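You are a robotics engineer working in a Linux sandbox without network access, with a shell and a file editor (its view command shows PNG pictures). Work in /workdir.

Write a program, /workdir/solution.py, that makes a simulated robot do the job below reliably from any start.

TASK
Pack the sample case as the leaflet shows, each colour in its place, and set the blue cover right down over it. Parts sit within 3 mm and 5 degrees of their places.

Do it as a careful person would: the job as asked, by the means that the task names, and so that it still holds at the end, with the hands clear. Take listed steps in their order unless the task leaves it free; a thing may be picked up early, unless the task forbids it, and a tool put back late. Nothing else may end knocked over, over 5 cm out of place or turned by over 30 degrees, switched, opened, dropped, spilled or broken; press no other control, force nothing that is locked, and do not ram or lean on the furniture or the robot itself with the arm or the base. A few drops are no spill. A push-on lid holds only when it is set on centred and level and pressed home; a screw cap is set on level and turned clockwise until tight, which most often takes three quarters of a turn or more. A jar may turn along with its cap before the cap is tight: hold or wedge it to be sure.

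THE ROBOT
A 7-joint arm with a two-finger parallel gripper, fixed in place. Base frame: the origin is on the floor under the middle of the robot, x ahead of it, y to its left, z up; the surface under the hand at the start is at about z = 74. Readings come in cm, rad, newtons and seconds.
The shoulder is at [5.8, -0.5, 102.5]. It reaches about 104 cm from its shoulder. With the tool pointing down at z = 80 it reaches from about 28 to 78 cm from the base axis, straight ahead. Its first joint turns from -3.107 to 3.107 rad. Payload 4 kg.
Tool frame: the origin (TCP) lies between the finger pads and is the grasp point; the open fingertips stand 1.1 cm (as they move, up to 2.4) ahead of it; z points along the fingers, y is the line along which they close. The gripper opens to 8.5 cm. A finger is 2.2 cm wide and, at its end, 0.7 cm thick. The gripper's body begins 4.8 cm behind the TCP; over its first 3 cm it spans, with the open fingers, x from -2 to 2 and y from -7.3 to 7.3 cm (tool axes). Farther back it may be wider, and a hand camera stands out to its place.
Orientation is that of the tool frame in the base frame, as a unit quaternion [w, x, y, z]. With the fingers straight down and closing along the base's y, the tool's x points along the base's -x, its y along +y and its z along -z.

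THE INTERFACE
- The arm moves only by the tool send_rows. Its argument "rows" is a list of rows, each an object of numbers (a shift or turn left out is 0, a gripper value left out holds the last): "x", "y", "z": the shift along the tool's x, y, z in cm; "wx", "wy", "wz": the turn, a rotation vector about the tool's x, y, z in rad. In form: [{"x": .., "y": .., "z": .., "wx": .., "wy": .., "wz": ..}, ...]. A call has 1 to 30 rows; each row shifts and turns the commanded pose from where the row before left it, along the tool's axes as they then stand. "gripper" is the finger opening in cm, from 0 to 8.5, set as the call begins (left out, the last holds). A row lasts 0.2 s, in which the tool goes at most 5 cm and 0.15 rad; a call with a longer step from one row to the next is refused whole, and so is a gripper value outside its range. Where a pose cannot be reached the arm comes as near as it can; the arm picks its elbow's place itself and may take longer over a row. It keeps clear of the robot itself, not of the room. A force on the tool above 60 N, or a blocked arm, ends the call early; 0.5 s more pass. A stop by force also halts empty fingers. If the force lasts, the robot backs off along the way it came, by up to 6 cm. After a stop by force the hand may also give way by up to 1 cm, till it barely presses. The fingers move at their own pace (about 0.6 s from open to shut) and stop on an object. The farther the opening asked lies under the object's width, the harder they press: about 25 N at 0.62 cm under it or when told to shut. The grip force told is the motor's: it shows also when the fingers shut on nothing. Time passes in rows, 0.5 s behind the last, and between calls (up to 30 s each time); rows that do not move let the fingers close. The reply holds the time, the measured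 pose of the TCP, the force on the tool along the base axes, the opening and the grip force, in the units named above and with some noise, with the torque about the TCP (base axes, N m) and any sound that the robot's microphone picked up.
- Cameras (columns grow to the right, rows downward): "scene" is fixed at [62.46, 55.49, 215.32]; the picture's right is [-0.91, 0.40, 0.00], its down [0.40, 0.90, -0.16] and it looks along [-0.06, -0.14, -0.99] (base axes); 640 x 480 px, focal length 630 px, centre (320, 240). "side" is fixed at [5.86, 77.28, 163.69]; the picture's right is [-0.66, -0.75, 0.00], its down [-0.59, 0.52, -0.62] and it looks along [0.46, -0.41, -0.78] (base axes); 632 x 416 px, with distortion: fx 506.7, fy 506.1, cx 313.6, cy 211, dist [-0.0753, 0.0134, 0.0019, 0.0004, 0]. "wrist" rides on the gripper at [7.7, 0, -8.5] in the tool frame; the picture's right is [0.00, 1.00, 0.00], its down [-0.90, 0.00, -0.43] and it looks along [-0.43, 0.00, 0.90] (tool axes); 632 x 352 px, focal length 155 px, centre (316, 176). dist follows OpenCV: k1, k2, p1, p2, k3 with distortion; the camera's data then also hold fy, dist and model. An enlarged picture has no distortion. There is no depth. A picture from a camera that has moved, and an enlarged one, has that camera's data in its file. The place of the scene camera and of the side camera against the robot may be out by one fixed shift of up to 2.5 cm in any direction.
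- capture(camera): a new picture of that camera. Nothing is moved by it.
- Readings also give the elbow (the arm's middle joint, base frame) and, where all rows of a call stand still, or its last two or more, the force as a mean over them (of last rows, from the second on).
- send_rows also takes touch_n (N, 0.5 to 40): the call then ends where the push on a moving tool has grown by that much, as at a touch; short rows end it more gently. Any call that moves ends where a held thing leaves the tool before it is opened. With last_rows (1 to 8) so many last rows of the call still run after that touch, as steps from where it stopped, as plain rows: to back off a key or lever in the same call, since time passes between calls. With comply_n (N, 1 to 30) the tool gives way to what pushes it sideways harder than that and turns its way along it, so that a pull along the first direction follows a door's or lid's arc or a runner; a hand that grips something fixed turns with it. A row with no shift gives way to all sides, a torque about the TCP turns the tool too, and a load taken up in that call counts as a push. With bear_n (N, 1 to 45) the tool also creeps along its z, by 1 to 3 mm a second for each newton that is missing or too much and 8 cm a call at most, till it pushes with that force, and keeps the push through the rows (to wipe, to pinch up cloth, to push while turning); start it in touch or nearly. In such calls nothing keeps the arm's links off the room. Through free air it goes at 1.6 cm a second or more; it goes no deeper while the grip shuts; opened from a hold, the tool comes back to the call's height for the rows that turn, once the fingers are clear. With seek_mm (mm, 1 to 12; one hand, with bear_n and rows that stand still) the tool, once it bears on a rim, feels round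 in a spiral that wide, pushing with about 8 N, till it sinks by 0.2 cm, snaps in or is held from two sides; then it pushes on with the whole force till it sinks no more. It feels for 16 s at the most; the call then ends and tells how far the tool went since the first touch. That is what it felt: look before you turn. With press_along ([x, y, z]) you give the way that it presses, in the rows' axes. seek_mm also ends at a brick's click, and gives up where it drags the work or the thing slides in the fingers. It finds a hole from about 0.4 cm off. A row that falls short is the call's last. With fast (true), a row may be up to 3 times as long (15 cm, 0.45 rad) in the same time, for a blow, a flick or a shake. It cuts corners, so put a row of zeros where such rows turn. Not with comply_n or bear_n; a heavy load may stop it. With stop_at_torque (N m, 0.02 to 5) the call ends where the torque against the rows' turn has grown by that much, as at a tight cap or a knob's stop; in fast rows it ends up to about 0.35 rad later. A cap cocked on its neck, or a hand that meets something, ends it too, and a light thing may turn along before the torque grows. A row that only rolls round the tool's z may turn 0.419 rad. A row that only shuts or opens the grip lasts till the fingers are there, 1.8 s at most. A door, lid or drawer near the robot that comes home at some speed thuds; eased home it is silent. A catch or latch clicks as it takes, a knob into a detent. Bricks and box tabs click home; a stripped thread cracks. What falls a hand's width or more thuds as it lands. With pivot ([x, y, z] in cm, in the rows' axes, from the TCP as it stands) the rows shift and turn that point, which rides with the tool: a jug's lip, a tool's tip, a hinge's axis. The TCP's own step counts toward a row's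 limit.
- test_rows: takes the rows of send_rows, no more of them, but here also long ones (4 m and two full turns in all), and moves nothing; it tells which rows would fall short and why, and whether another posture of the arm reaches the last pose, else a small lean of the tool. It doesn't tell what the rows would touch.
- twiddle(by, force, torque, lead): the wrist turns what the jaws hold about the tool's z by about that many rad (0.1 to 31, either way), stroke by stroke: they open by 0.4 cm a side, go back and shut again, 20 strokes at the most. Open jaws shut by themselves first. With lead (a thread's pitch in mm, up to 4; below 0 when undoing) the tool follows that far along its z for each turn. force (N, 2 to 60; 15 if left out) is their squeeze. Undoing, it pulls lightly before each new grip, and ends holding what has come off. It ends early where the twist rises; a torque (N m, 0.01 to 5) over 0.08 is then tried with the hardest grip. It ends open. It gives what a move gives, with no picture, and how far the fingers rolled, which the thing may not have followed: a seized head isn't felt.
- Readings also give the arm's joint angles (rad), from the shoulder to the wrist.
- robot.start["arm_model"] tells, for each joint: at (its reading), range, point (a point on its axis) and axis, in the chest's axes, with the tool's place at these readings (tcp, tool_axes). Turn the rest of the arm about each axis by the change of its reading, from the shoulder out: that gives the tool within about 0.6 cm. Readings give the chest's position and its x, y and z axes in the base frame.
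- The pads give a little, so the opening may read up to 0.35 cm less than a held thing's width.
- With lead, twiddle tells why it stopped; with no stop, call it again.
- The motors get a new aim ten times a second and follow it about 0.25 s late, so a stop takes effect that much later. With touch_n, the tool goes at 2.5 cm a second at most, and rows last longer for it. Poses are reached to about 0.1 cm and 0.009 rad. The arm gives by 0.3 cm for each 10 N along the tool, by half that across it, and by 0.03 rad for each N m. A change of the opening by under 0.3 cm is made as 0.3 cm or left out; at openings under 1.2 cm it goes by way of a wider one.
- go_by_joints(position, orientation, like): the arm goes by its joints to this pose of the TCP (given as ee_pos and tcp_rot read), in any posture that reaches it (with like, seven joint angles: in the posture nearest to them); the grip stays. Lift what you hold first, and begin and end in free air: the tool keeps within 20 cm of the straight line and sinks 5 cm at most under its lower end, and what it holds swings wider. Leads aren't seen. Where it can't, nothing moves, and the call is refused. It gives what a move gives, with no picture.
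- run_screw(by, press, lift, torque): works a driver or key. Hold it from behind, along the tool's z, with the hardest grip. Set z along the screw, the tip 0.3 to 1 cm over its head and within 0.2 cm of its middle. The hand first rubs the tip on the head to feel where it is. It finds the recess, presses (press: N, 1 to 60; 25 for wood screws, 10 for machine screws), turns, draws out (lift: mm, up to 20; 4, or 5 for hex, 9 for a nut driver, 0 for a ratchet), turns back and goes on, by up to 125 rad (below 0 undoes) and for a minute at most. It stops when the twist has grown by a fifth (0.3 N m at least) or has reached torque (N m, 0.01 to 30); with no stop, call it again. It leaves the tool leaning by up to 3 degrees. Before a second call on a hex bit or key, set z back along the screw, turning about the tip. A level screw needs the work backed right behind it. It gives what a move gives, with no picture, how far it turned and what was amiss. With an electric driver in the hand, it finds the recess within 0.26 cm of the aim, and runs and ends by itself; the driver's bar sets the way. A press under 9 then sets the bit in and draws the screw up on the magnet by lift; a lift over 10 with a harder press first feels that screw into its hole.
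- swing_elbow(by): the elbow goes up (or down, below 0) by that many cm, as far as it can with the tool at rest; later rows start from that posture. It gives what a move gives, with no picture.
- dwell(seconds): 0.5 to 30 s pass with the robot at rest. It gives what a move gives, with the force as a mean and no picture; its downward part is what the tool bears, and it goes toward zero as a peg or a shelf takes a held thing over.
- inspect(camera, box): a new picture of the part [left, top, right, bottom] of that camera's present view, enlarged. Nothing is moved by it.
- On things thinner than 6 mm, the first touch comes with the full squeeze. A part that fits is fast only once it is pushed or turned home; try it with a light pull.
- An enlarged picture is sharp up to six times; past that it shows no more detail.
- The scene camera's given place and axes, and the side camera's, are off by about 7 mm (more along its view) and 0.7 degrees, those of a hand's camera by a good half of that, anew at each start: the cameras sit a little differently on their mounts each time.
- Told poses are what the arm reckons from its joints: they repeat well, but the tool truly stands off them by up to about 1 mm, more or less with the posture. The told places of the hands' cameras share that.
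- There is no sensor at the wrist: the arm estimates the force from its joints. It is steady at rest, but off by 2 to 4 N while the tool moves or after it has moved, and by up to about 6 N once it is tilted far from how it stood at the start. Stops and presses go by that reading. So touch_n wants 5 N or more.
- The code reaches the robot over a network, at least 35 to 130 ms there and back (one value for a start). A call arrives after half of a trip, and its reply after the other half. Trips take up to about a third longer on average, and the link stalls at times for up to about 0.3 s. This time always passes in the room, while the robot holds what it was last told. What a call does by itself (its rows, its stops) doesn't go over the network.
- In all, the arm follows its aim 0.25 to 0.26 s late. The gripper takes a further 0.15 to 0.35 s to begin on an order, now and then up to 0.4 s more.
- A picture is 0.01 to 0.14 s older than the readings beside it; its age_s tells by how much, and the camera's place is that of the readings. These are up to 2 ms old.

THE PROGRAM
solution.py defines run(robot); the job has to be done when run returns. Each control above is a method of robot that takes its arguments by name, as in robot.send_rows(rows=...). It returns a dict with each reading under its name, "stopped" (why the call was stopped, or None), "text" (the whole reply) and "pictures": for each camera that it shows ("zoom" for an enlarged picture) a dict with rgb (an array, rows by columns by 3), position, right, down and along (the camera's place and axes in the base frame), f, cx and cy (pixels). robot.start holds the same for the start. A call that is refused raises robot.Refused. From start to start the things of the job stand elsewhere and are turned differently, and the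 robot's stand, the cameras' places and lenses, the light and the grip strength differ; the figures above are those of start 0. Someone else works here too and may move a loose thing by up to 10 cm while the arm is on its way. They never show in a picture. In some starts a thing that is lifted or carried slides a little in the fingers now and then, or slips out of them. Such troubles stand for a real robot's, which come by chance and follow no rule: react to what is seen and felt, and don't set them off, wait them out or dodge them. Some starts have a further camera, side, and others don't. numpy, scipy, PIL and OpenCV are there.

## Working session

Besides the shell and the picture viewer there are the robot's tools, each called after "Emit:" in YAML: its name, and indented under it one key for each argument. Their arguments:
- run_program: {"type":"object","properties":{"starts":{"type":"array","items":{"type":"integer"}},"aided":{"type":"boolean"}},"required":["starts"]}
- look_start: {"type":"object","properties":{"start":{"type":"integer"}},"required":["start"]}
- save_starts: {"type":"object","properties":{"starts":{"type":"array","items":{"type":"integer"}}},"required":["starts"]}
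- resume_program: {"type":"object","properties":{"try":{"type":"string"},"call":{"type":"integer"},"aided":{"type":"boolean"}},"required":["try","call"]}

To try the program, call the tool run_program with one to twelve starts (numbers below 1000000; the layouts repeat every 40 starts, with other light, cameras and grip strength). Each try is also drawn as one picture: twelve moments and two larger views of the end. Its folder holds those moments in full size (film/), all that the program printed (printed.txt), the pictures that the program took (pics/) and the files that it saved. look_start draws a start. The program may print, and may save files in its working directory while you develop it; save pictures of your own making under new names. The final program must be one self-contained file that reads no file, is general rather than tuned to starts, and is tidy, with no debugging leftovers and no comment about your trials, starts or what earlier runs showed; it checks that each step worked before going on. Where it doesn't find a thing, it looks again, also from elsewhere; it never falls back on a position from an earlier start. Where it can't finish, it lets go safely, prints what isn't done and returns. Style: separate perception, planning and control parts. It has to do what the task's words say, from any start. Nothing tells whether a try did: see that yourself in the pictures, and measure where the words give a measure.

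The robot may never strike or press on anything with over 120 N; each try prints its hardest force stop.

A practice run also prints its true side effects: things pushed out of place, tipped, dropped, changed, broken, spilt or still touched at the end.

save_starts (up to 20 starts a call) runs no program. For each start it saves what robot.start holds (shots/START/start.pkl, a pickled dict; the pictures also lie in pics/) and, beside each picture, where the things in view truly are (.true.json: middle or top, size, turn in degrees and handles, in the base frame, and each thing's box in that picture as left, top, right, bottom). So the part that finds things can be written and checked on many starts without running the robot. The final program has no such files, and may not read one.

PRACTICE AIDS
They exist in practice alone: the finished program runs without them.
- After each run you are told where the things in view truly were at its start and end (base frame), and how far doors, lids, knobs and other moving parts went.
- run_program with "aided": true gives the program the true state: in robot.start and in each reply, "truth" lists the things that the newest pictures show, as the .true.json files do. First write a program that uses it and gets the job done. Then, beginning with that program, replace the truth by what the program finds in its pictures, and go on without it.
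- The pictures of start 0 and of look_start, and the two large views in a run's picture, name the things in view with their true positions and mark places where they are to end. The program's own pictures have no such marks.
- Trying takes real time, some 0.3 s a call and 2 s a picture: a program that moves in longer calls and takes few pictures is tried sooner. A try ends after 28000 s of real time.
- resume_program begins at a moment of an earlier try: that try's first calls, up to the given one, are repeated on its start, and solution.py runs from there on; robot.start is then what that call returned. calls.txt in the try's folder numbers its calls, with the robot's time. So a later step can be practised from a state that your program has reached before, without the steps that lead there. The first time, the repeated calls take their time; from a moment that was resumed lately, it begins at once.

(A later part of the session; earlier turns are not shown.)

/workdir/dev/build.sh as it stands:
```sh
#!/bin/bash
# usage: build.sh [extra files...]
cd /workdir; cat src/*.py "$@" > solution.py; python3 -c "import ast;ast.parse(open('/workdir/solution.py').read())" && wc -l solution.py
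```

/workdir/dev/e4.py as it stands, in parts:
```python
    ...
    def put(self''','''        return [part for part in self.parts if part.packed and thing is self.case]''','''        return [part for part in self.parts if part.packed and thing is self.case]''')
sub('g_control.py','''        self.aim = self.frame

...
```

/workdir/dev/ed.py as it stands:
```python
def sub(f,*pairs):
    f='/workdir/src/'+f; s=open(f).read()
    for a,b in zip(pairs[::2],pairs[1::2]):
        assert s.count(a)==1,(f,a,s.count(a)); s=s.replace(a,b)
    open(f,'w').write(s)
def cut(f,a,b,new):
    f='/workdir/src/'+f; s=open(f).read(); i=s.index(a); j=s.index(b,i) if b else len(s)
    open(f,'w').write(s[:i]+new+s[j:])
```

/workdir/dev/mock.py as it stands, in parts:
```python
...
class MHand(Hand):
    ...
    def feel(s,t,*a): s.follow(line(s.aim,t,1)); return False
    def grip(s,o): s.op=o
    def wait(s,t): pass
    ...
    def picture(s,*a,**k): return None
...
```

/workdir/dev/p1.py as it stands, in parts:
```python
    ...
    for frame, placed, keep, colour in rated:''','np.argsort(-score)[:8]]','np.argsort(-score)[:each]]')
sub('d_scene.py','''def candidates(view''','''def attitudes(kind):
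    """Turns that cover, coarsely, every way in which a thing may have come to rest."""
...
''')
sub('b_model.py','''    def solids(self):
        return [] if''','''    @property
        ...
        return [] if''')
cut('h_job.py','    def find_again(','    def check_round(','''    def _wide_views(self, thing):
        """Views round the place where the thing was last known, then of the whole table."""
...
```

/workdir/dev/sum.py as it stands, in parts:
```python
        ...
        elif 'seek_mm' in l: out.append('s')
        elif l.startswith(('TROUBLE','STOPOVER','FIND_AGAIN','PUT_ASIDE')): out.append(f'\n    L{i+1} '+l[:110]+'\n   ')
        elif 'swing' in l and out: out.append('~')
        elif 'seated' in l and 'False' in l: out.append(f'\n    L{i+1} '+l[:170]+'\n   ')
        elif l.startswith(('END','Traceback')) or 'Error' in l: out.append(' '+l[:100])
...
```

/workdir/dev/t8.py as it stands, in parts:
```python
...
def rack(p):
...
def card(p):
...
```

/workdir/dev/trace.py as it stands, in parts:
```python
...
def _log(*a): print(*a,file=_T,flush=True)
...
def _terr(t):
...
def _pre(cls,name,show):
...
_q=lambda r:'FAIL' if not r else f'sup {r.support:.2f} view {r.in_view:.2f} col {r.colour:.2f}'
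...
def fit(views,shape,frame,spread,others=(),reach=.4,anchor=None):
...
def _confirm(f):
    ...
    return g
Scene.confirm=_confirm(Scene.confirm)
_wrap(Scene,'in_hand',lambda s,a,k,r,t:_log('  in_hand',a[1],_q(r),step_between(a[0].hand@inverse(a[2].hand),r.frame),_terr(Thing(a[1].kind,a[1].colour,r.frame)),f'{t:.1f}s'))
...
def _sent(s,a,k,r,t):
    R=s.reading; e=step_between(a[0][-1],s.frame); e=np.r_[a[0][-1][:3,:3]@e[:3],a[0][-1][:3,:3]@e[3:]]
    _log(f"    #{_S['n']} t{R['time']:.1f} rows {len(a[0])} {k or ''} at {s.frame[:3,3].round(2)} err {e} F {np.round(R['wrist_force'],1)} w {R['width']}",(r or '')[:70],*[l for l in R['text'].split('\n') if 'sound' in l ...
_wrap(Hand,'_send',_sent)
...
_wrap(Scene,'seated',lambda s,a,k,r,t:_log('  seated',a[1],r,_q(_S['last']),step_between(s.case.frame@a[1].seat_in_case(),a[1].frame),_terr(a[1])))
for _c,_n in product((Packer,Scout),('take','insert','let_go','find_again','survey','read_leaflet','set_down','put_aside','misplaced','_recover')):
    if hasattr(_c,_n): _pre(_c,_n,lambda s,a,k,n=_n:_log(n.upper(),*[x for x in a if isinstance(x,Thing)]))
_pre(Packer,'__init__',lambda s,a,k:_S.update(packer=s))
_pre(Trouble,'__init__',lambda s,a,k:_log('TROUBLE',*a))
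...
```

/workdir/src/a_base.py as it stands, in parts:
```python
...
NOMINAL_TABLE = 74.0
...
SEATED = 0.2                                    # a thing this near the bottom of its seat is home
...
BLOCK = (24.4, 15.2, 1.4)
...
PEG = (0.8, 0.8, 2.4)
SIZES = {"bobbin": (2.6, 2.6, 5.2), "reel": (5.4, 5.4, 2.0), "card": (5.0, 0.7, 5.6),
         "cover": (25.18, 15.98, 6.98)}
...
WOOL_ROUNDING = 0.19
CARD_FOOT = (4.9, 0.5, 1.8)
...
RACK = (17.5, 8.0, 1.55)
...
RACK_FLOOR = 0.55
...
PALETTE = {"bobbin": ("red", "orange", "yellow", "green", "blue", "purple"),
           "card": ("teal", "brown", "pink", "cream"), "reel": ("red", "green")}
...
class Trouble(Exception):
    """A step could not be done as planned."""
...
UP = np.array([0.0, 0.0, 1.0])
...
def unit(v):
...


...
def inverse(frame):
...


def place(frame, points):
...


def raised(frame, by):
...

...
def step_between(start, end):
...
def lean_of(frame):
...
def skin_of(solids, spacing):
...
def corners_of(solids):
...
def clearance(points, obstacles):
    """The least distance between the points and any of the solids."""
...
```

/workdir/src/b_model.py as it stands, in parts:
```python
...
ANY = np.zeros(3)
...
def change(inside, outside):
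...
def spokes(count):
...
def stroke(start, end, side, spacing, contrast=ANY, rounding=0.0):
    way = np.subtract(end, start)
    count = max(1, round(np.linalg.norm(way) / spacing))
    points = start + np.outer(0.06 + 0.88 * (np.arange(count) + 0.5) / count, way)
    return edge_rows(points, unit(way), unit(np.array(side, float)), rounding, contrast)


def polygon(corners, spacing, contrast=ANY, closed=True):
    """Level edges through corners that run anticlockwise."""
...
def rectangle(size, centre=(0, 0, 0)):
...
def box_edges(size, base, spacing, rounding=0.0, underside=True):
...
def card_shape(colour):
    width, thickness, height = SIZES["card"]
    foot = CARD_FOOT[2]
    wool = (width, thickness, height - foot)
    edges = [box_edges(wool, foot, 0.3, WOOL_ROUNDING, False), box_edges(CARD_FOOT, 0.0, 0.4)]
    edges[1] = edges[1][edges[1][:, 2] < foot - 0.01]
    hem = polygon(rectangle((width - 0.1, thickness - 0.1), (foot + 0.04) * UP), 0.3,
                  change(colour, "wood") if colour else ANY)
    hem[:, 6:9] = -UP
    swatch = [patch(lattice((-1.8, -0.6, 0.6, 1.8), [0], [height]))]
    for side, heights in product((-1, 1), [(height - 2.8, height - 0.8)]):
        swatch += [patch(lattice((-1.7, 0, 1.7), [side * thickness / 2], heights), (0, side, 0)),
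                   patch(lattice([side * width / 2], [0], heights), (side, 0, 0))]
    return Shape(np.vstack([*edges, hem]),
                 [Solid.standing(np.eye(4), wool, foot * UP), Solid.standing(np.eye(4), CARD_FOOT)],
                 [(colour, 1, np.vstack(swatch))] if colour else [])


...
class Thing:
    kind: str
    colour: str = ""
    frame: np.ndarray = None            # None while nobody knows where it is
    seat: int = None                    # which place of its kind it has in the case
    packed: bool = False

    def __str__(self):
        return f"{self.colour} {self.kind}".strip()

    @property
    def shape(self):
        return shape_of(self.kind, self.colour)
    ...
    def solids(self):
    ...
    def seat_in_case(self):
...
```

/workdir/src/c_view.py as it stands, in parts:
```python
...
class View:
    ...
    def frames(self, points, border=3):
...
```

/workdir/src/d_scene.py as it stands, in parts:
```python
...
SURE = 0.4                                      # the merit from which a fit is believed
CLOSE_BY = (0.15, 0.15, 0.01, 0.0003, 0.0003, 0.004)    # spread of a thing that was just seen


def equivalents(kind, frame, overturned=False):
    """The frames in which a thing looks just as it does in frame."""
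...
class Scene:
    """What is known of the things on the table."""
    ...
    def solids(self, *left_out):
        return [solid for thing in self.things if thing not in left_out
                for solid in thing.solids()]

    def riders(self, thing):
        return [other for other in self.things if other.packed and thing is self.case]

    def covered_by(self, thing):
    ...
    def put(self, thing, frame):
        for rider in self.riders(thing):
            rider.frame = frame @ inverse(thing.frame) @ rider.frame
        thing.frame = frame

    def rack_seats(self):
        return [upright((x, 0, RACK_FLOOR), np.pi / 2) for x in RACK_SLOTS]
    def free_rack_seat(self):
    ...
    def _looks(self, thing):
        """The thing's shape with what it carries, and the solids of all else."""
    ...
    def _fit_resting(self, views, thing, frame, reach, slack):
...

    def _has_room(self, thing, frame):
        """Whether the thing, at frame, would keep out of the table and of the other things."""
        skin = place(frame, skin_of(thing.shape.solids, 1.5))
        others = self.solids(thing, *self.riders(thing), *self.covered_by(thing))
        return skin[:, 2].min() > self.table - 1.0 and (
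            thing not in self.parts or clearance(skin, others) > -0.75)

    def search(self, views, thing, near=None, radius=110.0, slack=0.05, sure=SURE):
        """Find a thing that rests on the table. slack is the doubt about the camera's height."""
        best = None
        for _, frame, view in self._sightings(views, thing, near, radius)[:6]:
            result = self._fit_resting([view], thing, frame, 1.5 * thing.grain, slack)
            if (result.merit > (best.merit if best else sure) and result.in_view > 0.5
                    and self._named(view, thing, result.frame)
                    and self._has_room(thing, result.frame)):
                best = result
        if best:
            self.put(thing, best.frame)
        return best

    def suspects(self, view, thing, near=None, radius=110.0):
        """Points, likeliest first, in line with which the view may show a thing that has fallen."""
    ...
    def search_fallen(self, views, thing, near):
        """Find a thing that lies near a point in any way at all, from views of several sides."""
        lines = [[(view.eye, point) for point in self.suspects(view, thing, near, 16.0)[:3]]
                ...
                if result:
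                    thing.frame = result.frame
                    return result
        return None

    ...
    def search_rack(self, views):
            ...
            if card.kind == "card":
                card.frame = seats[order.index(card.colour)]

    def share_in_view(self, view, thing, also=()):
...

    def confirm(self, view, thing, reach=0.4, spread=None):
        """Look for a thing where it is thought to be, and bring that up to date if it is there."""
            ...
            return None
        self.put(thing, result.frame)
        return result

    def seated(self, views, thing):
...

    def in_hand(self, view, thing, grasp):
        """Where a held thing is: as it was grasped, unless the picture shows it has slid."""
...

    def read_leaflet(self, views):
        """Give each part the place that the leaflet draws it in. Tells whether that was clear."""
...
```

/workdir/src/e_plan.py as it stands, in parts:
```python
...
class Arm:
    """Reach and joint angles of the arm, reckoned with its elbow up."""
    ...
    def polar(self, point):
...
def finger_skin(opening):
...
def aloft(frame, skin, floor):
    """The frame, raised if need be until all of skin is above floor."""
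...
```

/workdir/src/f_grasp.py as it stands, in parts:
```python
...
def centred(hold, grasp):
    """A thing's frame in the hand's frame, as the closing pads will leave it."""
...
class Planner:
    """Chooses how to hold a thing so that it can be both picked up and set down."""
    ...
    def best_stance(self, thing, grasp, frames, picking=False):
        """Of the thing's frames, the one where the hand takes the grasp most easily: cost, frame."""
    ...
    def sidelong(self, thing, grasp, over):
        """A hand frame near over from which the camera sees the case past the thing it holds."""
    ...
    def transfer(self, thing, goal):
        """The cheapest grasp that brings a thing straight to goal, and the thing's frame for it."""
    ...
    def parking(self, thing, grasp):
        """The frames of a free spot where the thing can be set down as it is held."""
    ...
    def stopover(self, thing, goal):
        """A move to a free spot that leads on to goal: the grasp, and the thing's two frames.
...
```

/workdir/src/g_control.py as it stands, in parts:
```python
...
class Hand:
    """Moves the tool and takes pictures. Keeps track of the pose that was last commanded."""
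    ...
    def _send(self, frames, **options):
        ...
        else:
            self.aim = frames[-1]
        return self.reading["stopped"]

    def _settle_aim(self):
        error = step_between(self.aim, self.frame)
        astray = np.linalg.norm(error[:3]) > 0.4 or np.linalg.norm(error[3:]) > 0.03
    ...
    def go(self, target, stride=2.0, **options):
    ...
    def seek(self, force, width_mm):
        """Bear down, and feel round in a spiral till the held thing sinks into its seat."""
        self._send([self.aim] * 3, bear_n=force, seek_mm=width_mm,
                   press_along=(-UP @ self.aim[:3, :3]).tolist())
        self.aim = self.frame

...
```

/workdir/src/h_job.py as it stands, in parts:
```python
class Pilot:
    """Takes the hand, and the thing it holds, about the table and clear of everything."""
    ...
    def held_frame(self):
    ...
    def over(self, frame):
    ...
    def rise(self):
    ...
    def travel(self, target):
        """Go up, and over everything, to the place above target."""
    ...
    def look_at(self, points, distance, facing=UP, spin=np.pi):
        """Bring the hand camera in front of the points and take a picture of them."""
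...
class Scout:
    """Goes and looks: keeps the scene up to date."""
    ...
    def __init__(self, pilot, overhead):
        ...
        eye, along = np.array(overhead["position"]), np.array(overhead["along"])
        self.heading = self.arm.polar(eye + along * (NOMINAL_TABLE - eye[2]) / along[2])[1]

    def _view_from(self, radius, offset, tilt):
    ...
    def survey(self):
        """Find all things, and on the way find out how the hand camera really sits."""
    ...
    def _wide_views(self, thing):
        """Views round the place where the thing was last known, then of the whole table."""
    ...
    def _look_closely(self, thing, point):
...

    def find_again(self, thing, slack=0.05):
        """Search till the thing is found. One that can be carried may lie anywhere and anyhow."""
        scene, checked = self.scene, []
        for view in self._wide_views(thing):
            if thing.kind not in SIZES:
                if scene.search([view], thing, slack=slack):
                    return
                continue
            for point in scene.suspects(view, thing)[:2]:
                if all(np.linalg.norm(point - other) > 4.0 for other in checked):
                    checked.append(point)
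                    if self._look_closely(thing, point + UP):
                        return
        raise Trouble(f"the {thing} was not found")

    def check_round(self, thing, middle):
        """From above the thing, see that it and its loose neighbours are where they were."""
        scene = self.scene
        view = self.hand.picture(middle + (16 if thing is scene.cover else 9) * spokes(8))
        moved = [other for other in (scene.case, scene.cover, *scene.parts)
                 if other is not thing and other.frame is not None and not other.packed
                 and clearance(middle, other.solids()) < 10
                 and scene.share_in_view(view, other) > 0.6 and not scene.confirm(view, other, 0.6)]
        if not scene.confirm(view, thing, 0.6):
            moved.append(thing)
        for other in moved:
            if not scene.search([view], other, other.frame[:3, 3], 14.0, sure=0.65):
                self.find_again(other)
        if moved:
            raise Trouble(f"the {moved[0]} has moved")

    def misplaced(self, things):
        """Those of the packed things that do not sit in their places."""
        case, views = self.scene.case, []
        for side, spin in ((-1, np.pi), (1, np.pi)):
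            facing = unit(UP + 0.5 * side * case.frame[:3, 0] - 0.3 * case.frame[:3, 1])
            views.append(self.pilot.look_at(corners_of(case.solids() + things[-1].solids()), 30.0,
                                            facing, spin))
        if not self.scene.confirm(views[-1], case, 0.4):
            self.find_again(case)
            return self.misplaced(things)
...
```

View /workdir/dev/out/a.png

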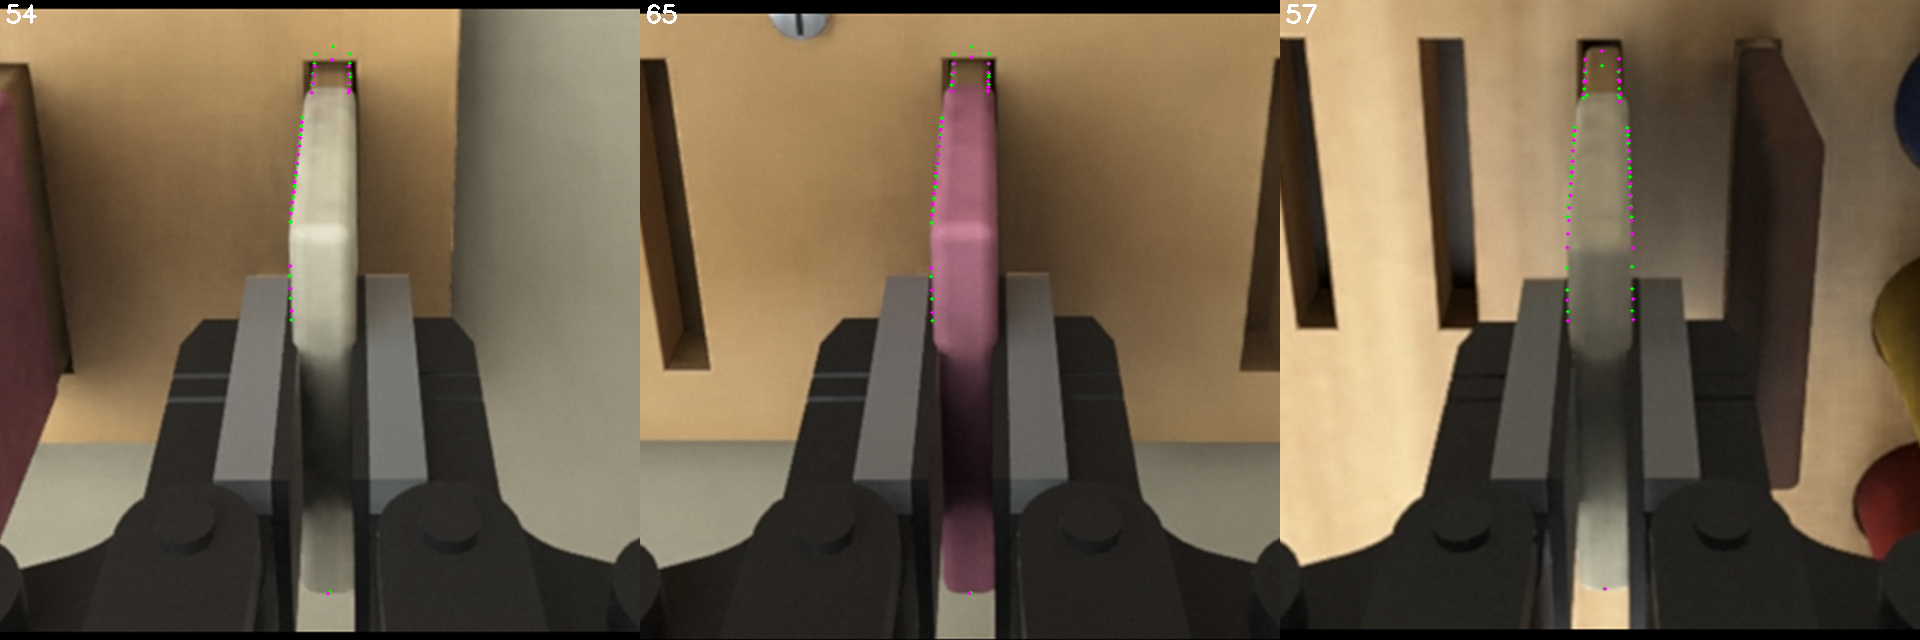

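```bash
cd /workdir/dev && cat > p2.py <<'EOF'
from ed import *
sub('b_model.py',
'count = max(1, round(np.linalg.norm(way) / spacing))','count = max(3, round(np.linalg.norm(way) / spacing))',
'''    edges = [box_edges(wool, foot, 0.3, WOOL_ROUNDING, False), box_edges(CARD_FOOT, 0.0, 0.4)]
    edges[1] = edges[1][edges[1][:, 2] < foot - 0.01]
    hem = polygon(rectangle((width - 0.1, thickness - 0.1), (foot + 0.04) * UP), 0.3,
                  change(colour, "wood") if colour else ANY)
    hem[:, 6:9] = -UP
''','''    onto_foot = change(colour, "wood") if colour else ANY
    edges = [box_edges(wool, foot, 0.3, WOOL_ROUNDING), box_edges(CARD_FOOT, 0.0, 0.4)]
    edges[0][edges[0][:, 8] < 0, 10:] = onto_foot
    edges[1] = edges[1][edges[1][:, 2] < foot - 0.01]
    hem = polygon(rectangle((width - 0.1, thickness - 0.1), (foot + 0.04) * UP), 0.3, onto_foot)
    hem[:, 6:9] = -UP
''',
'''    frame: np.ndarray = None            # None while nobody knows where it is
''','''    frame: np.ndarray = None            # where it was last known to be
    lost: bool = True
''')
sub('d_scene.py',
'''        thing.frame = frame

    def rack_seats''','''        thing.frame, thing.lost = frame, False

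    def rack_seats''',
'''                    thing.frame = result.frame
                    return result
        return None''','''                    self.put(thing, result.frame)
                    return result
        return None''',
'card.frame = seats[order.index(card.colour)]','self.put(card, seats[order.index(card.colour)])',
'''CLOSE_BY = (0.15, 0.15, 0.01, 0.0003, 0.0003, 0.004)    # spread of a thing that was just seen
''','''# For the check of a packed thing: the spread of its fit, and how far from its place it may be.
PART_LIMITS = (0.25, 0.25, 0.25, 0.07, 0.07, 0.07)
SEAT_CHECKS = {"bobbin": ((0.05, 0.05, 0.15, 0.03, 0.03, 0.001), PART_LIMITS),
               "card": ((0.08, 0.08, 0.15, 0.06, 0.01, 0.02), PART_LIMITS),
               "reel": ((0.05, 0.05, 0.15, 0.01, 0.01, 0.001), PART_LIMITS),
               "cover": ((0.3, 0.3, 0.3, 0.02, 0.02, 0.03), (1.0, 1.0, 0.35, 0.03, 0.02, 0.08))}
''')
cut('d_scene.py','    def _has_room','    def search(self','''    def _can_rest(self, thing, frame):
        """Whether the thing, at frame, would lie on something, and not inside anything."""
        skin = place(frame, skin_of(thing.shape.solids, 1.5))
        height = skin[:, 2].min() - self.table
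        if thing not in self.parts:
            return height > -1.0
        gap = clearance(skin, self.solids(thing, self.leaflet))
        return (height > -1.0 and -0.75 < gap and min(height, gap) < 0.8
                and clearance(skin, self.leaflet.solids()) > -0.2)

''')
s=open('../src/d_scene.py').read().replace('_has_room','_can_rest'); open('../src/d_scene.py','w').write(s)
cut('d_scene.py','    def confirm','    def in_hand','''    def confirm(self, view, thing, reach=0.6):
        """Look for a thing where it is thought to be, and bring that up to date if it is there."""
        if thing.kind == "card" and lean_of(thing.frame) < 0.3:
            result = fit([view], thing.shape, thing.frame, (0.3, 0.15, 0.03, 0.06, 0.01, 0.04),
                         self.solids(thing), reach)
        else:
            result = self._fit_resting([view], thing, thing.frame, reach, 0.03)
        if result.support < 0.5 or result.merit < SURE:
            return None
        self.put(thing, result.frame)
        return result

    def refine(self, view, thing):
        """Sharpen the place of a thing that was just seen, from a close view of a bit of it."""
        shape, others = self._looks(thing)
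        result = fit([view], shape, thing.frame, (0.15, 0.15, 0.01, 0.0003, 0.0003, 0.004), others, 0.3)
        if result.support < 0.5:
            return None
        self.put(thing, result.frame)
        return result

    def seated(self, views, thing):
        """Whether a thing is seen in its place in the case. Its frame is brought up to date."""
        seat = min(equivalents(thing.kind, self.case.frame @ thing.seat_in_case()),
                   key=lambda frame: np.abs(frame - thing.frame).max())
        spread, limits = SEAT_CHECKS[thing.kind]
        result = fit(views, thing.shape, seat, spread,
                     self.solids(thing, *self.covered_by(thing)), 0.5)
        if result.support < 0.5 or result.colour < 0.3:
            return False
        thing.frame = result.frame
        return (np.abs(step_between(seat, result.frame)) < limits).all()

''')
sub('g_control.py','''            self.aim = frames[-1]
        return self.reading["stopped"]
''','''            self.aim = frames[-1]
        if "left the tool" in (self.reading["stopped"] or ""):
            raise Trouble("what the fingers held has slipped out")
        return self.reading["stopped"]
''','''        self._send([self.aim] * 3, bear_n=force, seek_mm=width_mm,
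                   press_along=(-UP @ self.aim[:3, :3]).tolist())''','''        self._send([self.aim] * 3, bear_n=force, seek_mm=width_mm,
                   press_along=(-UP @ self.aim[:3, :3]).tolist())''')
sub('h_job.py','''        self.heading = self.arm.polar(eye + along * (NOMINAL_TABLE - eye[2]) / along[2])[1]
''','''        self.heading = self.arm.polar(eye + along * (NOMINAL_TABLE - eye[2]) / along[2])[1]
''')
cut('h_job.py','    def find_again',None,'''    def find_again(self, thing, slack=0.05):
        """Search till the thing is found. One that can be carried may lie anywhere and anyhow."""
        scene, checked = self.scene, []
        thing.lost = True
        for view in self._wide_views(thing):
            if thing.kind not in SIZES:
                if scene.search([view], thing, slack=slack):
                    return
                continue
            if (thing.frame is not None and scene.can_rest(thing, thing.frame)
                    and scene.share_in_view(view, thing) > 0.5 and scene.confirm(view, thing)):
                return
            for point in scene.suspects(view, thing)[:2]:
                if all(np.linalg.norm(point - other) > 4.0 for other in checked):
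                    checked.append(point)
                    if self._look_closely(thing, point + UP):
                        return
        raise Trouble(f"the {thing} was not found")

    def check_round(self, thing, middle):
        """From above the thing, see that it and its loose neighbours are where they were."""
        scene = self.scene
        view = self.hand.picture(middle + (16 if thing is scene.cover else 9) * spokes(8))
        moved = [other for other in (scene.case, scene.cover, *scene.parts)
                 if other is not thing and not other.lost and not other.packed
                 and clearance(middle, other.solids()) < 10
                 and scene.share_in_view(view, other) > 0.6 and not scene.confirm(view, other)]
        if not scene.confirm(view, thing):
            moved.append(thing)
        for other in moved:
            other.lost = not scene.search([view], other, other.frame[:3, 3], 14.0, sure=0.65)
        if moved:
            raise Trouble(f"the {moved[0]} has moved")

    def check_packed(self, things):
        """Look at the case from both ends. A thing not seen in its place is no longer packed."""
        scene, case, views = self.scene, self.scene.case, []
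        for side in (-1, 1):
            facing = unit(UP + 0.5 * side * case.frame[:3, 0] - 0.3 * case.frame[:3, 1])
            views.append(self.pilot.look_at(corners_of(case.solids() + things[-1].solids()),
                                            30.0, facing))
        if scene.cover not in things and not any([scene.confirm(view, case) for view in views]):
            case.lost = True
            raise Trouble("the case has moved")
        for thing in things:
            if not scene.seated(views, thing):
                thing.packed, thing.lost = False, True


class Handler:
    """Picks things up and sets them down."""

    def __init__(self, pilot, planner, scout):
        self.pilot, self.planner, self.scout = pilot, planner, scout
        self.hand, self.scene = pilot.hand, pilot.scene

    def _holds(self):
        width = self.pilot.grasp.width
        return abs(self.hand.opening - width + 0.1) < min(0.45, width / 2)

    def _see_hold(self, *also):
        """Picture the held thing and the points. Tells the view, and whether the hold is sound."""
        pilot, thing = self.pilot, self.pilot.held
        thing.frame = pilot.held_frame()
        view = self.hand.picture(np.vstack([corners_of(thing.solids()), *also]))
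        result = self.scene.in_hand(view, thing, pilot.grasp)
        sound = self._holds() and result.support > 0.35
        if sound:
            thing.frame = result.frame
            pilot.grasp = replace(pilot.grasp, hand=inverse(result.frame) @ view.hand)
        return view, sound

    def _check_hold(self, *also):
        view, sound = self._see_hold(*also)
        if not sound:
            raise Trouble(f"the {self.pilot.held} is not held as it should be")
        return view

    def take(self, thing, grasp, frame):
        """Pick a thing up. frame is the one of its equivalent frames that the grasp is meant for."""
        hand, pilot = self.hand, self.pilot
        thing.frame = frame
        pilot.rise()
        hand.grip(grasp.approach)
        pilot.travel(frame @ grasp.hand)
        self.scout.check_round(thing, place(frame, grasp.contact))
        target = thing.frame @ grasp.hand
        above = aloft(target, finger_skin(grasp.approach),
                      corners_of(thing.solids())[:, 2].max() + 0.8)
        hand.go(raised(target, hand.aim[2, 3] - target[2, 3]))
        if hand.feel(above, 12, 0.5) or hand.feel(target, 10, 0.3):
            raise Trouble(f"the fingers met something on their way to the {thing}")
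        hand.grip(0.0)
        hold = centred(inverse(hand.frame) @ thing.frame, grasp)
        pilot.held, pilot.grasp = thing, replace(grasp, hand=inverse(hold))
        if not self._holds():
            self.let_go()
            raise Trouble(f"the fingers missed the {thing}")
        pilot.rise()

    def let_go(self):
        pilot = self.pilot
        pilot.held.frame, pilot.held = pilot.held_frame(), None
        self.hand.grip(min(max(pilot.grasp.release, self.hand.opening + 0.4), 8.5))
        pilot.rise()

    def _stance(self, frames):
        """Of the frames for the held thing, the one that suits the hand best."""
        pilot = self.pilot
        _, frame = self.planner.best_stance(pilot.held, pilot.grasp, frames)
        if frame is None:
            raise Trouble(f"the {pilot.held} cannot be set down as it is held")
        return frame

    def _approach(self, holder, seat):
        """Bring the held thing over its seat, with the holder freshly seen. Tells the way to sit."""
        pilot, scene, thing = self.pilot, self.scene, self.pilot.held
        for _ in range(4):
            goal = self._stance(equivalents(thing.kind, holder.frame @ seat))
            stop, before = pilot.over(goal @ pilot.grasp.hand), holder.frame
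            pilot.travel(self.planner.sidelong(thing, pilot.grasp, stop)
                         if thing is scene.cover else stop)
            view = self._check_hold(corners_of(holder.solids()))
            if not (scene.confirm(view, holder)
                    or scene.search([view], holder, holder.frame[:3, 3], 14.0)):
                self.scout.find_again(holder)
            seat = inverse(before) @ goal
            target = pilot.over(holder.frame @ seat @ pilot.grasp.hand)
            if np.abs(target - stop).max() < 0.4:
                pilot.travel(target)
                return seat
        raise Trouble(f"the {thing} could not be brought over its place")

    def _lower_into(self, holder, seat, depth, search_mm):
        """Lower the held thing by depth into its seat. Tells whether it went in."""
        hand, pilot, scene = self.hand, self.pilot, self.scene

        def target(height):
            return raised(holder.frame @ seat, height) @ pilot.grasp.hand

        def gap():
            return pilot.held_frame()[2, 3] - (holder.frame @ seat)[2, 3]

        if hand.feel(target(depth + 0.6), 12, 0.5):
            return False
        view = self._check_hold(place(holder.frame @ seat, 5.0 * spokes(8) + depth * UP))
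        if pilot.held is not scene.cover and not scene.refine(view, holder):
            return False
        hand.go(target(depth + 0.35))
        hand.feel(target(-0.2), 8, 0.1)
        if gap() > SEATED:
            hand.seek(8, search_mm)
        return gap() < 2 * SEATED

    def insert(self, holder, seat, depth):
        """Set the held thing into its seat, which is given in the holder's frame, and let go."""
        thing = self.pilot.held
        for search_mm in (2, 3, 4):
            seat = self._approach(holder, seat)
            if self._lower_into(holder, seat, depth, search_mm):
                self.let_go()
                thing.frame = holder.frame @ seat
                return
        raise Trouble(f"the {thing} would not go into its place")

    def set_down(self, frames):
        """Stand the held thing on the table, in the one of the frames that suits best."""
        goal = self._stance(frames)
        self.pilot.travel(goal @ self.pilot.grasp.hand)
        self._see_hold()
        self.put_down(goal @ self.pilot.grasp.hand)

    def put_down(self, target):
        """Lower the hand toward target till the held thing stands on something, and let go."""
        if not self.hand.feel(raised(target, 1.0), 10, 0.4):
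            self.hand.feel(raised(target, -0.3), 7, 0.1)
        self.let_go()

    def free_hand(self, into_rack=True):
        """Get rid of what is held: a card goes back into the rack, anything else onto the table."""
        pilot, thing = self.pilot, self.pilot.held
        self.hand.wait(1.0)
        if self.hand.opening < min(0.45, pilot.grasp.width / 2):
            thing.lost = True
            self.let_go()
        elif thing.kind == "card" and into_rack and self._see_hold()[1]:
            self.insert(self.scene.rack, self.scene.free_rack_seat(), RACK[2] - RACK_FLOOR)
        else:
            self.set_down(self.planner.parking(thing, pilot.grasp))


class Job:
    """Does what is due, step by step, till the case is packed and covered."""
    PATIENCE = 18       # steps in a row that may pass without one more thing being packed

    def __init__(self, robot):
        self.scene, self.hand = Scene(), Hand(robot, Arm(robot.start))
        self.planner, self.pilot = Planner(self.hand.arm, self.scene), Pilot(self.hand, self.scene)
        self.scout = Scout(self.pilot, robot.start["pictures"]["scene"])
        self.handler = Handler(self.pilot, self.planner, self.scout)
        self.failures = (Trouble, robot.Refused)
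        self.setbacks = 0

    def _move_aside(self, thing):
        *plan, stop = self.planner.stopover(thing, self.scene.case.frame @ thing.seat_in_case())
        self.handler.take(thing, *plan)
        self.handler.set_down(equivalents(thing.kind, stop, True))

    def _pack(self, thing):
        scene, seat = self.scene, thing.seat_in_case()
        plan = self.planner.transfer(thing, scene.case.frame @ seat)
        if plan is None:
            self._move_aside(thing)
            return
        self.handler.take(thing, *plan)
        self.handler.insert(scene.case, seat, PEG[2] if thing.kind == "reel" else BLOCK[2])
        thing.packed = True
        if thing is not scene.cover:
            view = self.hand.picture(corners_of(scene.case.solids() + thing.solids()))
            if scene.confirm(view, scene.case) and scene.seated([view], thing):
                return
        self.scout.check_packed([thing])

    def _step(self):
        scene, scout, cover = self.scene, self.scout, self.scene.cover
        lost = [thing for thing in (scene.case, cover, *scene.parts) if thing.lost]
        if scene.area is None:
            scout.survey()
        elif any(part.seat is None for part in scene.parts):
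            scout.read_leaflet()
        elif self.pilot.held:
            self.handler.free_hand(into_rack=self.setbacks < 2)
        elif lost:
            scout.find_again(lost[0])
        elif cover.frame[2, 3] > scene.table + 0.6:
            self._move_aside(cover)
        else:
            if all(part.packed for part in scene.parts):
                scout.check_packed(scene.parts)
            if not any(part.lost for part in scene.parts):
                self._pack(scene.still_to_pack()[0])

    def _attempt(self, step):
        try:
            step()
            self.setbacks = 0
        except self.failures as failure:
            print(f"Setback: {failure}.")
            self.setbacks += 1

    def work(self):
        fewest, idle = len(self.scene.still_to_pack()), 0
        while fewest and idle < self.PATIENCE:
            self._attempt(self._step)
            left = len(self.scene.still_to_pack())
            fewest, idle = min(fewest, left), 0 if left < fewest else idle + 1

    def withdraw(self):
        """Set down whatever is still held, and take the open hand up and away."""
        pilot, hand = self.pilot, self.hand
        if pilot.held:
            self._attempt(self.handler.free_hand)
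        if pilot.held:
            drop = corners_of(pilot.held.shape.solids) @ pilot.held_frame()[2, :3]
            lowest = pilot.held_frame()[2, 3] + drop.min()
            self._attempt(lambda: self.handler.put_down(raised(hand.aim, self.scene.table - lowest)))
        if not pilot.held:
            self._attempt(pilot.rise)
            self._attempt(lambda: hand.grip(8.5))


def run(robot):
    job = Job(robot)
    try:
        job.work()
    finally:
        job.withdraw()
        left = job.scene.still_to_pack()
        print(f"Not in place: {', '.join(map(str, left))}." if left
              else "The case is packed and covered.")
''')
s=open('../src/d_scene.py').read().replace('_can_rest','can_rest'); open('../src/d_scene.py','w').write(s)
sub('d_scene.py','''    def riders(self''','''    def still_to_pack(self):
        """The things that are not in their places yet, in the leaflet's order."""
        parts = sorted(self.parts, key=lambda part: (list(PALETTE).index(part.kind), part.seat or 0))
        return [thing for thing in (*parts, self.cover) if not thing.packed]

    def riders(self''')
EOF
python3 p2.py && sed -n '/^class Scene/,/def solids/p' ../src/d_scene.py
python3 - <<'EOF'
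s=open('/workdir/dev/trace.py').read()
s=s.replace("product((Packer,Scout),('take','insert','let_go','find_again','survey','read_leaflet','set_down','put_aside','misplaced','_recover'))","product((Handler,Scout),('take','insert','let_go','find_again','survey','read_leaflet','set_down','free_hand','check_packed'))").replace("_pre(Packer,'__init__'","_pre(Job,'__init__'")
s=s.replace("Scene.confirm=_confirm(Scene.confirm)","Scene.confirm=_confirm(Scene.confirm); Scene.refine=_confirm(Scene.refine)\n_wrap(Scene,'search_fallen',lambda s,a,k,r,t:_log('  fallen',a[1],_q(r),_terr(a[1]) if r else '',f'lean {lean_of(r.frame):.2f}' if r else '',f'{t:.1f}s'))")
s=s.replace("rows {len(a[0])} {k or ''}","rows {len(a[0])} {({x:y for x,y in k.items() if x!='press_along'}) or ''}")
open('/workdir/dev/trace.py','w').write(s)
s=open('/workdir/dev/sum.py').read().replace("'PUT_ASIDE'","'FREE_HAND','  fallen'").replace("f'\\n    L{i+1} '+l[:110]+'\\n   '","f'\\n    L{i+1} '+l[:130]+' '")
open('/workdir/dev/sum.py','w').write(s)
EOF
cat mock.py | head -70
```

```text
class Scene:
    """What is known of the things on the table."""

    def __init__(self):
        self.table = NOMINAL_TABLE
        self.area = None                        # half planes round the part of the table in use
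        self.leaflet, self.case = Thing("leaflet"), Thing("case")
        self.cover, self.rack = Thing("cover"), Thing("rack")
        self.parts = [Thing(kind, colour) for kind in PALETTE for colour in PALETTE[kind]]
        self.things = [self.leaflet, self.case, self.cover, self.rack, *self.parts]

    def solids(self, *left_out):
# whole job on true layouts with a perfect arm and no pictures
from lib import *
import lib
class MHand(Hand):
    def __init__(s,arm,start): s.arm=arm; s.aim=pose(start['ee_pos'],FINGERS_DOWN); s.op=8.5; s.window=None; s.notes=[]; s.rows=0; s.P=None
    frame=property(lambda s:s.aim); opening=property(lambda s:s.op)
    def elbow_up(s): return s.rows>0
    def can_follow(s,f): return s.arm.ease(f)>-.15
    def follow(s,f,**k):
        st=np.array([step_between(a,b) for a,b in zip([s.aim,*f],f)])
        if np.linalg.norm(st[:,:3],axis=1).max()>5 or np.linalg.norm(st[:,3:],axis=1).max()>.15: s.notes.append('LONG')
        if s.arm.ease(f)<-.15: s.notes.append(f'ease{s.arm.ease(f):.2f}:{sys._getframe(1).f_code.co_name}:{sys._getframe(2).f_code.co_name}')
        s.aim=f[-1]; s.rows+=len(f)
    def feel(s,t,*a): s.follow(line(s.aim,t,1)); return False
    def grip(s,o): s.op=o
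    def wait(s,t): pass
    def swing_to(s,t):
        if s.rows: s.notes.append('swing:'+sys._getframe(2).f_code.co_name)
        s.aim=t; s.rows+=1
    def picture(s,*a,**k): return None
def mock(s):
    sc,arm=true_scene(s); st=pickle.load(open(f'/workdir/shots/{s}/start.pkl','rb'))
    P=Packer.__new__(Packer); P.scene=sc; P.hand=MHand(arm,st); P.planner=Planner(arm,sc); P.pilot=Pilot(P.hand,sc); P.scout=Scout(P.pilot,st['pictures']['scene'])
    for t in sc.parts:
        if t.frame is None: t.frame=upright((-50,-50,74)); t.lost=True
    sc.area=ConvexHull(corners_of(sc.solids(*[t for t in sc.parts if hasattr(t,'lost')]))[:,:2]).equations
    sc.confirm=sc.search=sc.seated=sc.read_leaflet=lambda *a,**k:True; sc.share_in_view=lambda *a:0
    def ch(*a): P.hand.op=P.pilot.grasp.width; P.pilot.held.frame=P.pilot.held_frame()
    P._check_hold=ch
    return P
def ordered(sc): return sorted(sc.parts,key=lambda p:(list(PALETTE).index(p.kind),p.seat))
if __name__=='__main__':
  for s in map(int,sys.argv[1:]):
    P=mock(s); sc=P.scene; t0=time.time()
    try:
        for st in P.scout.SURVEY: P.scout._view_from(*st)
        lib.calibrate=lambda *a:(np.zeros(6),sc.case.frame,0)
        P.scout._calibrate([]); P.scout.read_leaflet()
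        for p in ordered(sc):
            if not hasattr(p,'lost'): P.pack(p)
        P.scout.misplaced(sc.parts); P.pack(sc.cover)
        for st in P.scout.SURVEY+P.scout.WIDER: P.scout._view_from(*st)
    except Trouble as e: print('FAILED',e)
    print(s,P.hand.rows,P.hand.notes,f'{time.time()-t0:.0f}s',flush=True)
```

```bash
cd /workdir/dev && cat > p3.py <<'EOF'
from ed import *
sub('d_scene.py','''        return [solid for thing in self.things if thing not in left_out
                for solid in thing.solids()]''','''        left_out += tuple(part for part in self.parts if part.lost)
        return [solid for thing in self.things if thing not in left_out
                for solid in thing.solids()]''')
sub('h_job.py','elif thing.kind == "card" and into_rack and self._see_hold()[1]:','elif into_rack and thing.kind == "card" and not self.scene.rack.lost:')
EOF
python3 p3.py; cd ..; dev/build.sh dev/trace.py
```

```text
2140 solution.py
```

Emit:
run_program:
  starts: [2,1,4]
  aided: true

```text
start 2: the program ran to its end; ended at 640 s after 382 calls; force stops 0; side effects: none; picture: runs/017_start2/film.png
truly, at the start (base frame, cm): sample case middle [53.4, 32.5, 76.5], turned -87.0 degrees; blue silk bobbin middle [35.9, 56.8, 76.6], turned -92.0 degrees; yellow silk bobbin middle [35.1, 75.3, 76.6], turned 142.0 degrees; red silk bobbin middle [68.1, 28.4, 76.6], turned -140.0 degrees; green silk bobbin middle [34.2, 52.2, 76.6], turned -175.0 degrees; orange silk bobbin middle [48.1, 69.6, 76.6], turned 134.0 degrees; purple silk bobbin middle [43.6, 50.2, 76.6], turned 133.0 degrees; pink wool card middle [55.8, 13.5, 77.3], turned -90.0 degrees; teal wool card middle [46.8, 13.5, 77.3], turned -90.0 degrees; cream wool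 card middle [60.2, 13.5, 77.3], turned -90.0 degrees; brown wool card middle [51.3, 13.5, 77.3], turned -90.0 degrees; green braid reel middle [36.5, 7.3, 75.0], turned 38.0 degrees; red braid reel middle [38.9, 30.1, 75.0], turned 161.0 degrees; case cover middle [60.7, 61.6, 78.6], turned 87.0 degrees
truly, at the end (base frame, cm): sample case middle [53.4, 32.5, 76.5], turned -87.0 degrees; blue silk bobbin middle [57.6, 42.2, 77.8], turned -113.0 degrees; yellow silk bobbin middle [57.9, 38.4, 77.8], turned 148.0 degrees; red silk bobbin middle [58.0, 34.6, 77.8], turned -86.0 degrees; green silk bobbin middle [58.2, 30.9, 77.8], turned -157.0 degrees; orange silk bobbin middle [58.4, 27.1, 77.8], turned 169.0 degrees; purple silk bobbin middle [58.6, 23.3, 77.8], turned 172.0 degrees; pink wool card middle [47.0, 40.2, 78.0], turned -87.0 degrees; teal wool card middle [49.4, 40.3, 78.0], turned -87.0 degrees; cream wool card middle [51.8, 40.4, 78.0], turned -87.0 degrees; brown wool card middle [54.2, 40.6, 78.0], turned -87.0 degrees; green braid reel middle [50.6, 32.2, 77.6], turned 124.0 degrees; red braid reel middle [51.0, 24.6, 77.6], turned 147.0 degrees; case cover middle [53.4, 32.6, 79.8], turned 93.0 degrees; leaflet middle [82.7, 35.1, 87.3], turned -92.0 degrees
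Setback: the pink card has moved.
The case is packed and covered.

start 1: the program ran to its end; ended at 974 s after 691 calls; force stops 0; side effects: case silk blue on the floor; picture: runs/017_start1/film.png
truly, at the start (base frame, cm): sample case middle [54.1, 25.5, 76.5], turned 164.0 degrees; blue silk bobbin middle [72.7, 35.5, 76.6], turned -111.0 degrees; yellow silk bobbin middle [50.0, 41.0, 76.6], turned -176.0 degrees; red silk bobbin middle [38.9, 49.3, 76.6], turned 178.0 degrees; green silk bobbin middle [44.9, 57.3, 76.6], turned -121.0 degrees; orange silk bobbin middle [51.2, 50.8, 76.6], turned -168.0 degrees; purple silk bobbin middle [61.3, 42.5, 76.6], turned -35.0 degrees; pink wool card middle [60.7, 8.5, 77.3], turned -90.0 degrees; teal wool card middle [51.7, 8.5, 77.3], turned -90.0 degrees; cream wool card middle [65.2, 8.5, 77.3], turned -90.0 degrees; brown wool card middle [56.2, 8.5, 77.3], turned -90.0 degrees; green braid reel middle [63.7, -6.0, 75.0], turned 81.0 degrees; red braid reel middle [43.0, 1.3, 75.0], turned 95.0 degrees; case cover middle [76.4, 63.1, 78.6], turned -114.0 degrees
truly, at the end (base frame, cm): sample case middle [54.1, 25.5, 76.5], turned 164.0 degrees; blue silk bobbin middle [20.1, 66.0, 1.3], turned 162.0 degrees; yellow silk bobbin middle [50.0, 41.0, 76.6], turned -176.0 degrees; red silk bobbin middle [38.9, 49.3, 76.6], turned 178.0 degrees; green silk bobbin middle [44.9, 57.3, 76.6], turned -121.0 degrees; orange silk bobbin middle [51.2, 50.8, 76.6], turned -168.0 degrees; purple silk bobbin middle [61.3, 42.5, 76.6], turned -35.0 degrees; pink wool card middle [60.7, 8.5, 77.3], turned -90.0 degrees; teal wool card middle [51.7, 8.5, 77.3], turned -90.0 degrees;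 cream wool card middle [65.2, 8.5, 77.3], turned -90.0 degrees; brown wool card middle [56.2, 8.5, 77.3], turned -90.0 degrees; green braid reel middle [63.7, -6.0, 75.0], turned 81.0 degrees; red braid reel middle [43.0, 1.3, 75.0], turned 95.0 degrees; case cover middle [76.4, 63.1, 78.6], turned -114.0 degrees
Setback: what the fingers held has slipped out.
Setback: what the fingers held has slipped out.
Setback: there is no place to look from.
Setback: the blue bobbin was not found.
Setback: the blue bobbin was not found.
Setback: the blue bobbin was not found.
Setback: the blue bobbin was not found.
Setback: there is no place to look from.
Setback: the blue bobbin was not found.
Setback: the blue bobbin was not found.
Setback: the blue bobbin was not found.
Setback: the blue bobbin was not found.
Not in place: blue bobbin, yellow bobbin, red bobbin, green bobbin, orange bobbin, purple bobbin, brown card, cream card, teal card, pink card, green reel, red reel, cover.

start 4: the program ran to its end; ended at 750 s after 402 calls; force stops 0; side effects: none; picture: runs/017_start4/film.png
truly, at the start (base frame, cm): sample case middle [53.0, 16.3, 76.5], turned -90.0 degrees; blue silk bobbin middle [64.1, 19.0, 76.6], turned -77.0 degrees; yellow silk bobbin middle [32.4, 32.7, 76.6], turned -135.0 degrees; red silk bobbin middle [38.9, 2.4, 76.6], turned 25.0 degrees; green silk bobbin middle [41.1, 28.0, 76.6], turned -144.0 degrees; orange silk bobbin middle [56.9, 35.4, 76.6], turned 88.0 degrees; purple silk bobbin middle [37.5, 19.6, 76.6], turned -39.0 degrees; pink wool card middle [55.8, -6.5, 77.3], turned -90.0 degrees; teal wool card middle [46.8, -6.5, 77.3], turned -90.0 degrees; cream wool card middle [60.2, -6.5, 77.3], turned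 -90.0 degrees; brown wool card middle [51.3, -6.5, 77.3], turned -90.0 degrees; green braid reel middle [37.6, -5.6, 75.0], turned -173.0 degrees; red braid reel middle [69.3, 9.6, 75.0], turned 118.0 degrees; case cover middle [65.5, 53.8, 78.6], turned -99.0 degrees
truly, at the end (base frame, cm): sample case middle [53.1, 16.3, 76.5], turned -90.0 degrees; blue silk bobbin middle [57.7, 25.7, 77.8], turned -58.0 degrees; yellow silk bobbin middle [57.8, 22.0, 77.8], turned -103.0 degrees; red silk bobbin middle [57.7, 18.2, 77.8], turned 117.0 degrees; green silk bobbin middle [57.7, 14.4, 77.8], turned -83.0 degrees; orange silk bobbin middle [57.7, 10.7, 77.8], turned 124.0 degrees; purple silk bobbin middle [57.7, 6.8, 77.8], turned 5.0 degrees; pink wool card middle [47.1, 24.3, 78.0], turned 90.0 degrees; teal wool card middle [49.5, 24.3, 78.0], turned 90.0 degrees; cream wool card middle [51.8, 24.3, 78.0], turned 90.0 degrees; brown wool card middle [54.3, 24.3, 78.0], turned 90.0 degrees; green braid reel middle [50.2, 16.2, 77.6], turned -62.0 degrees; red braid reel middle [50.3, 8.6, 77.6], turned 135.0 degrees; case cover middle [53.1, 16.2, 79.8], turned -90.0 degrees
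The case is packed and covered.
```

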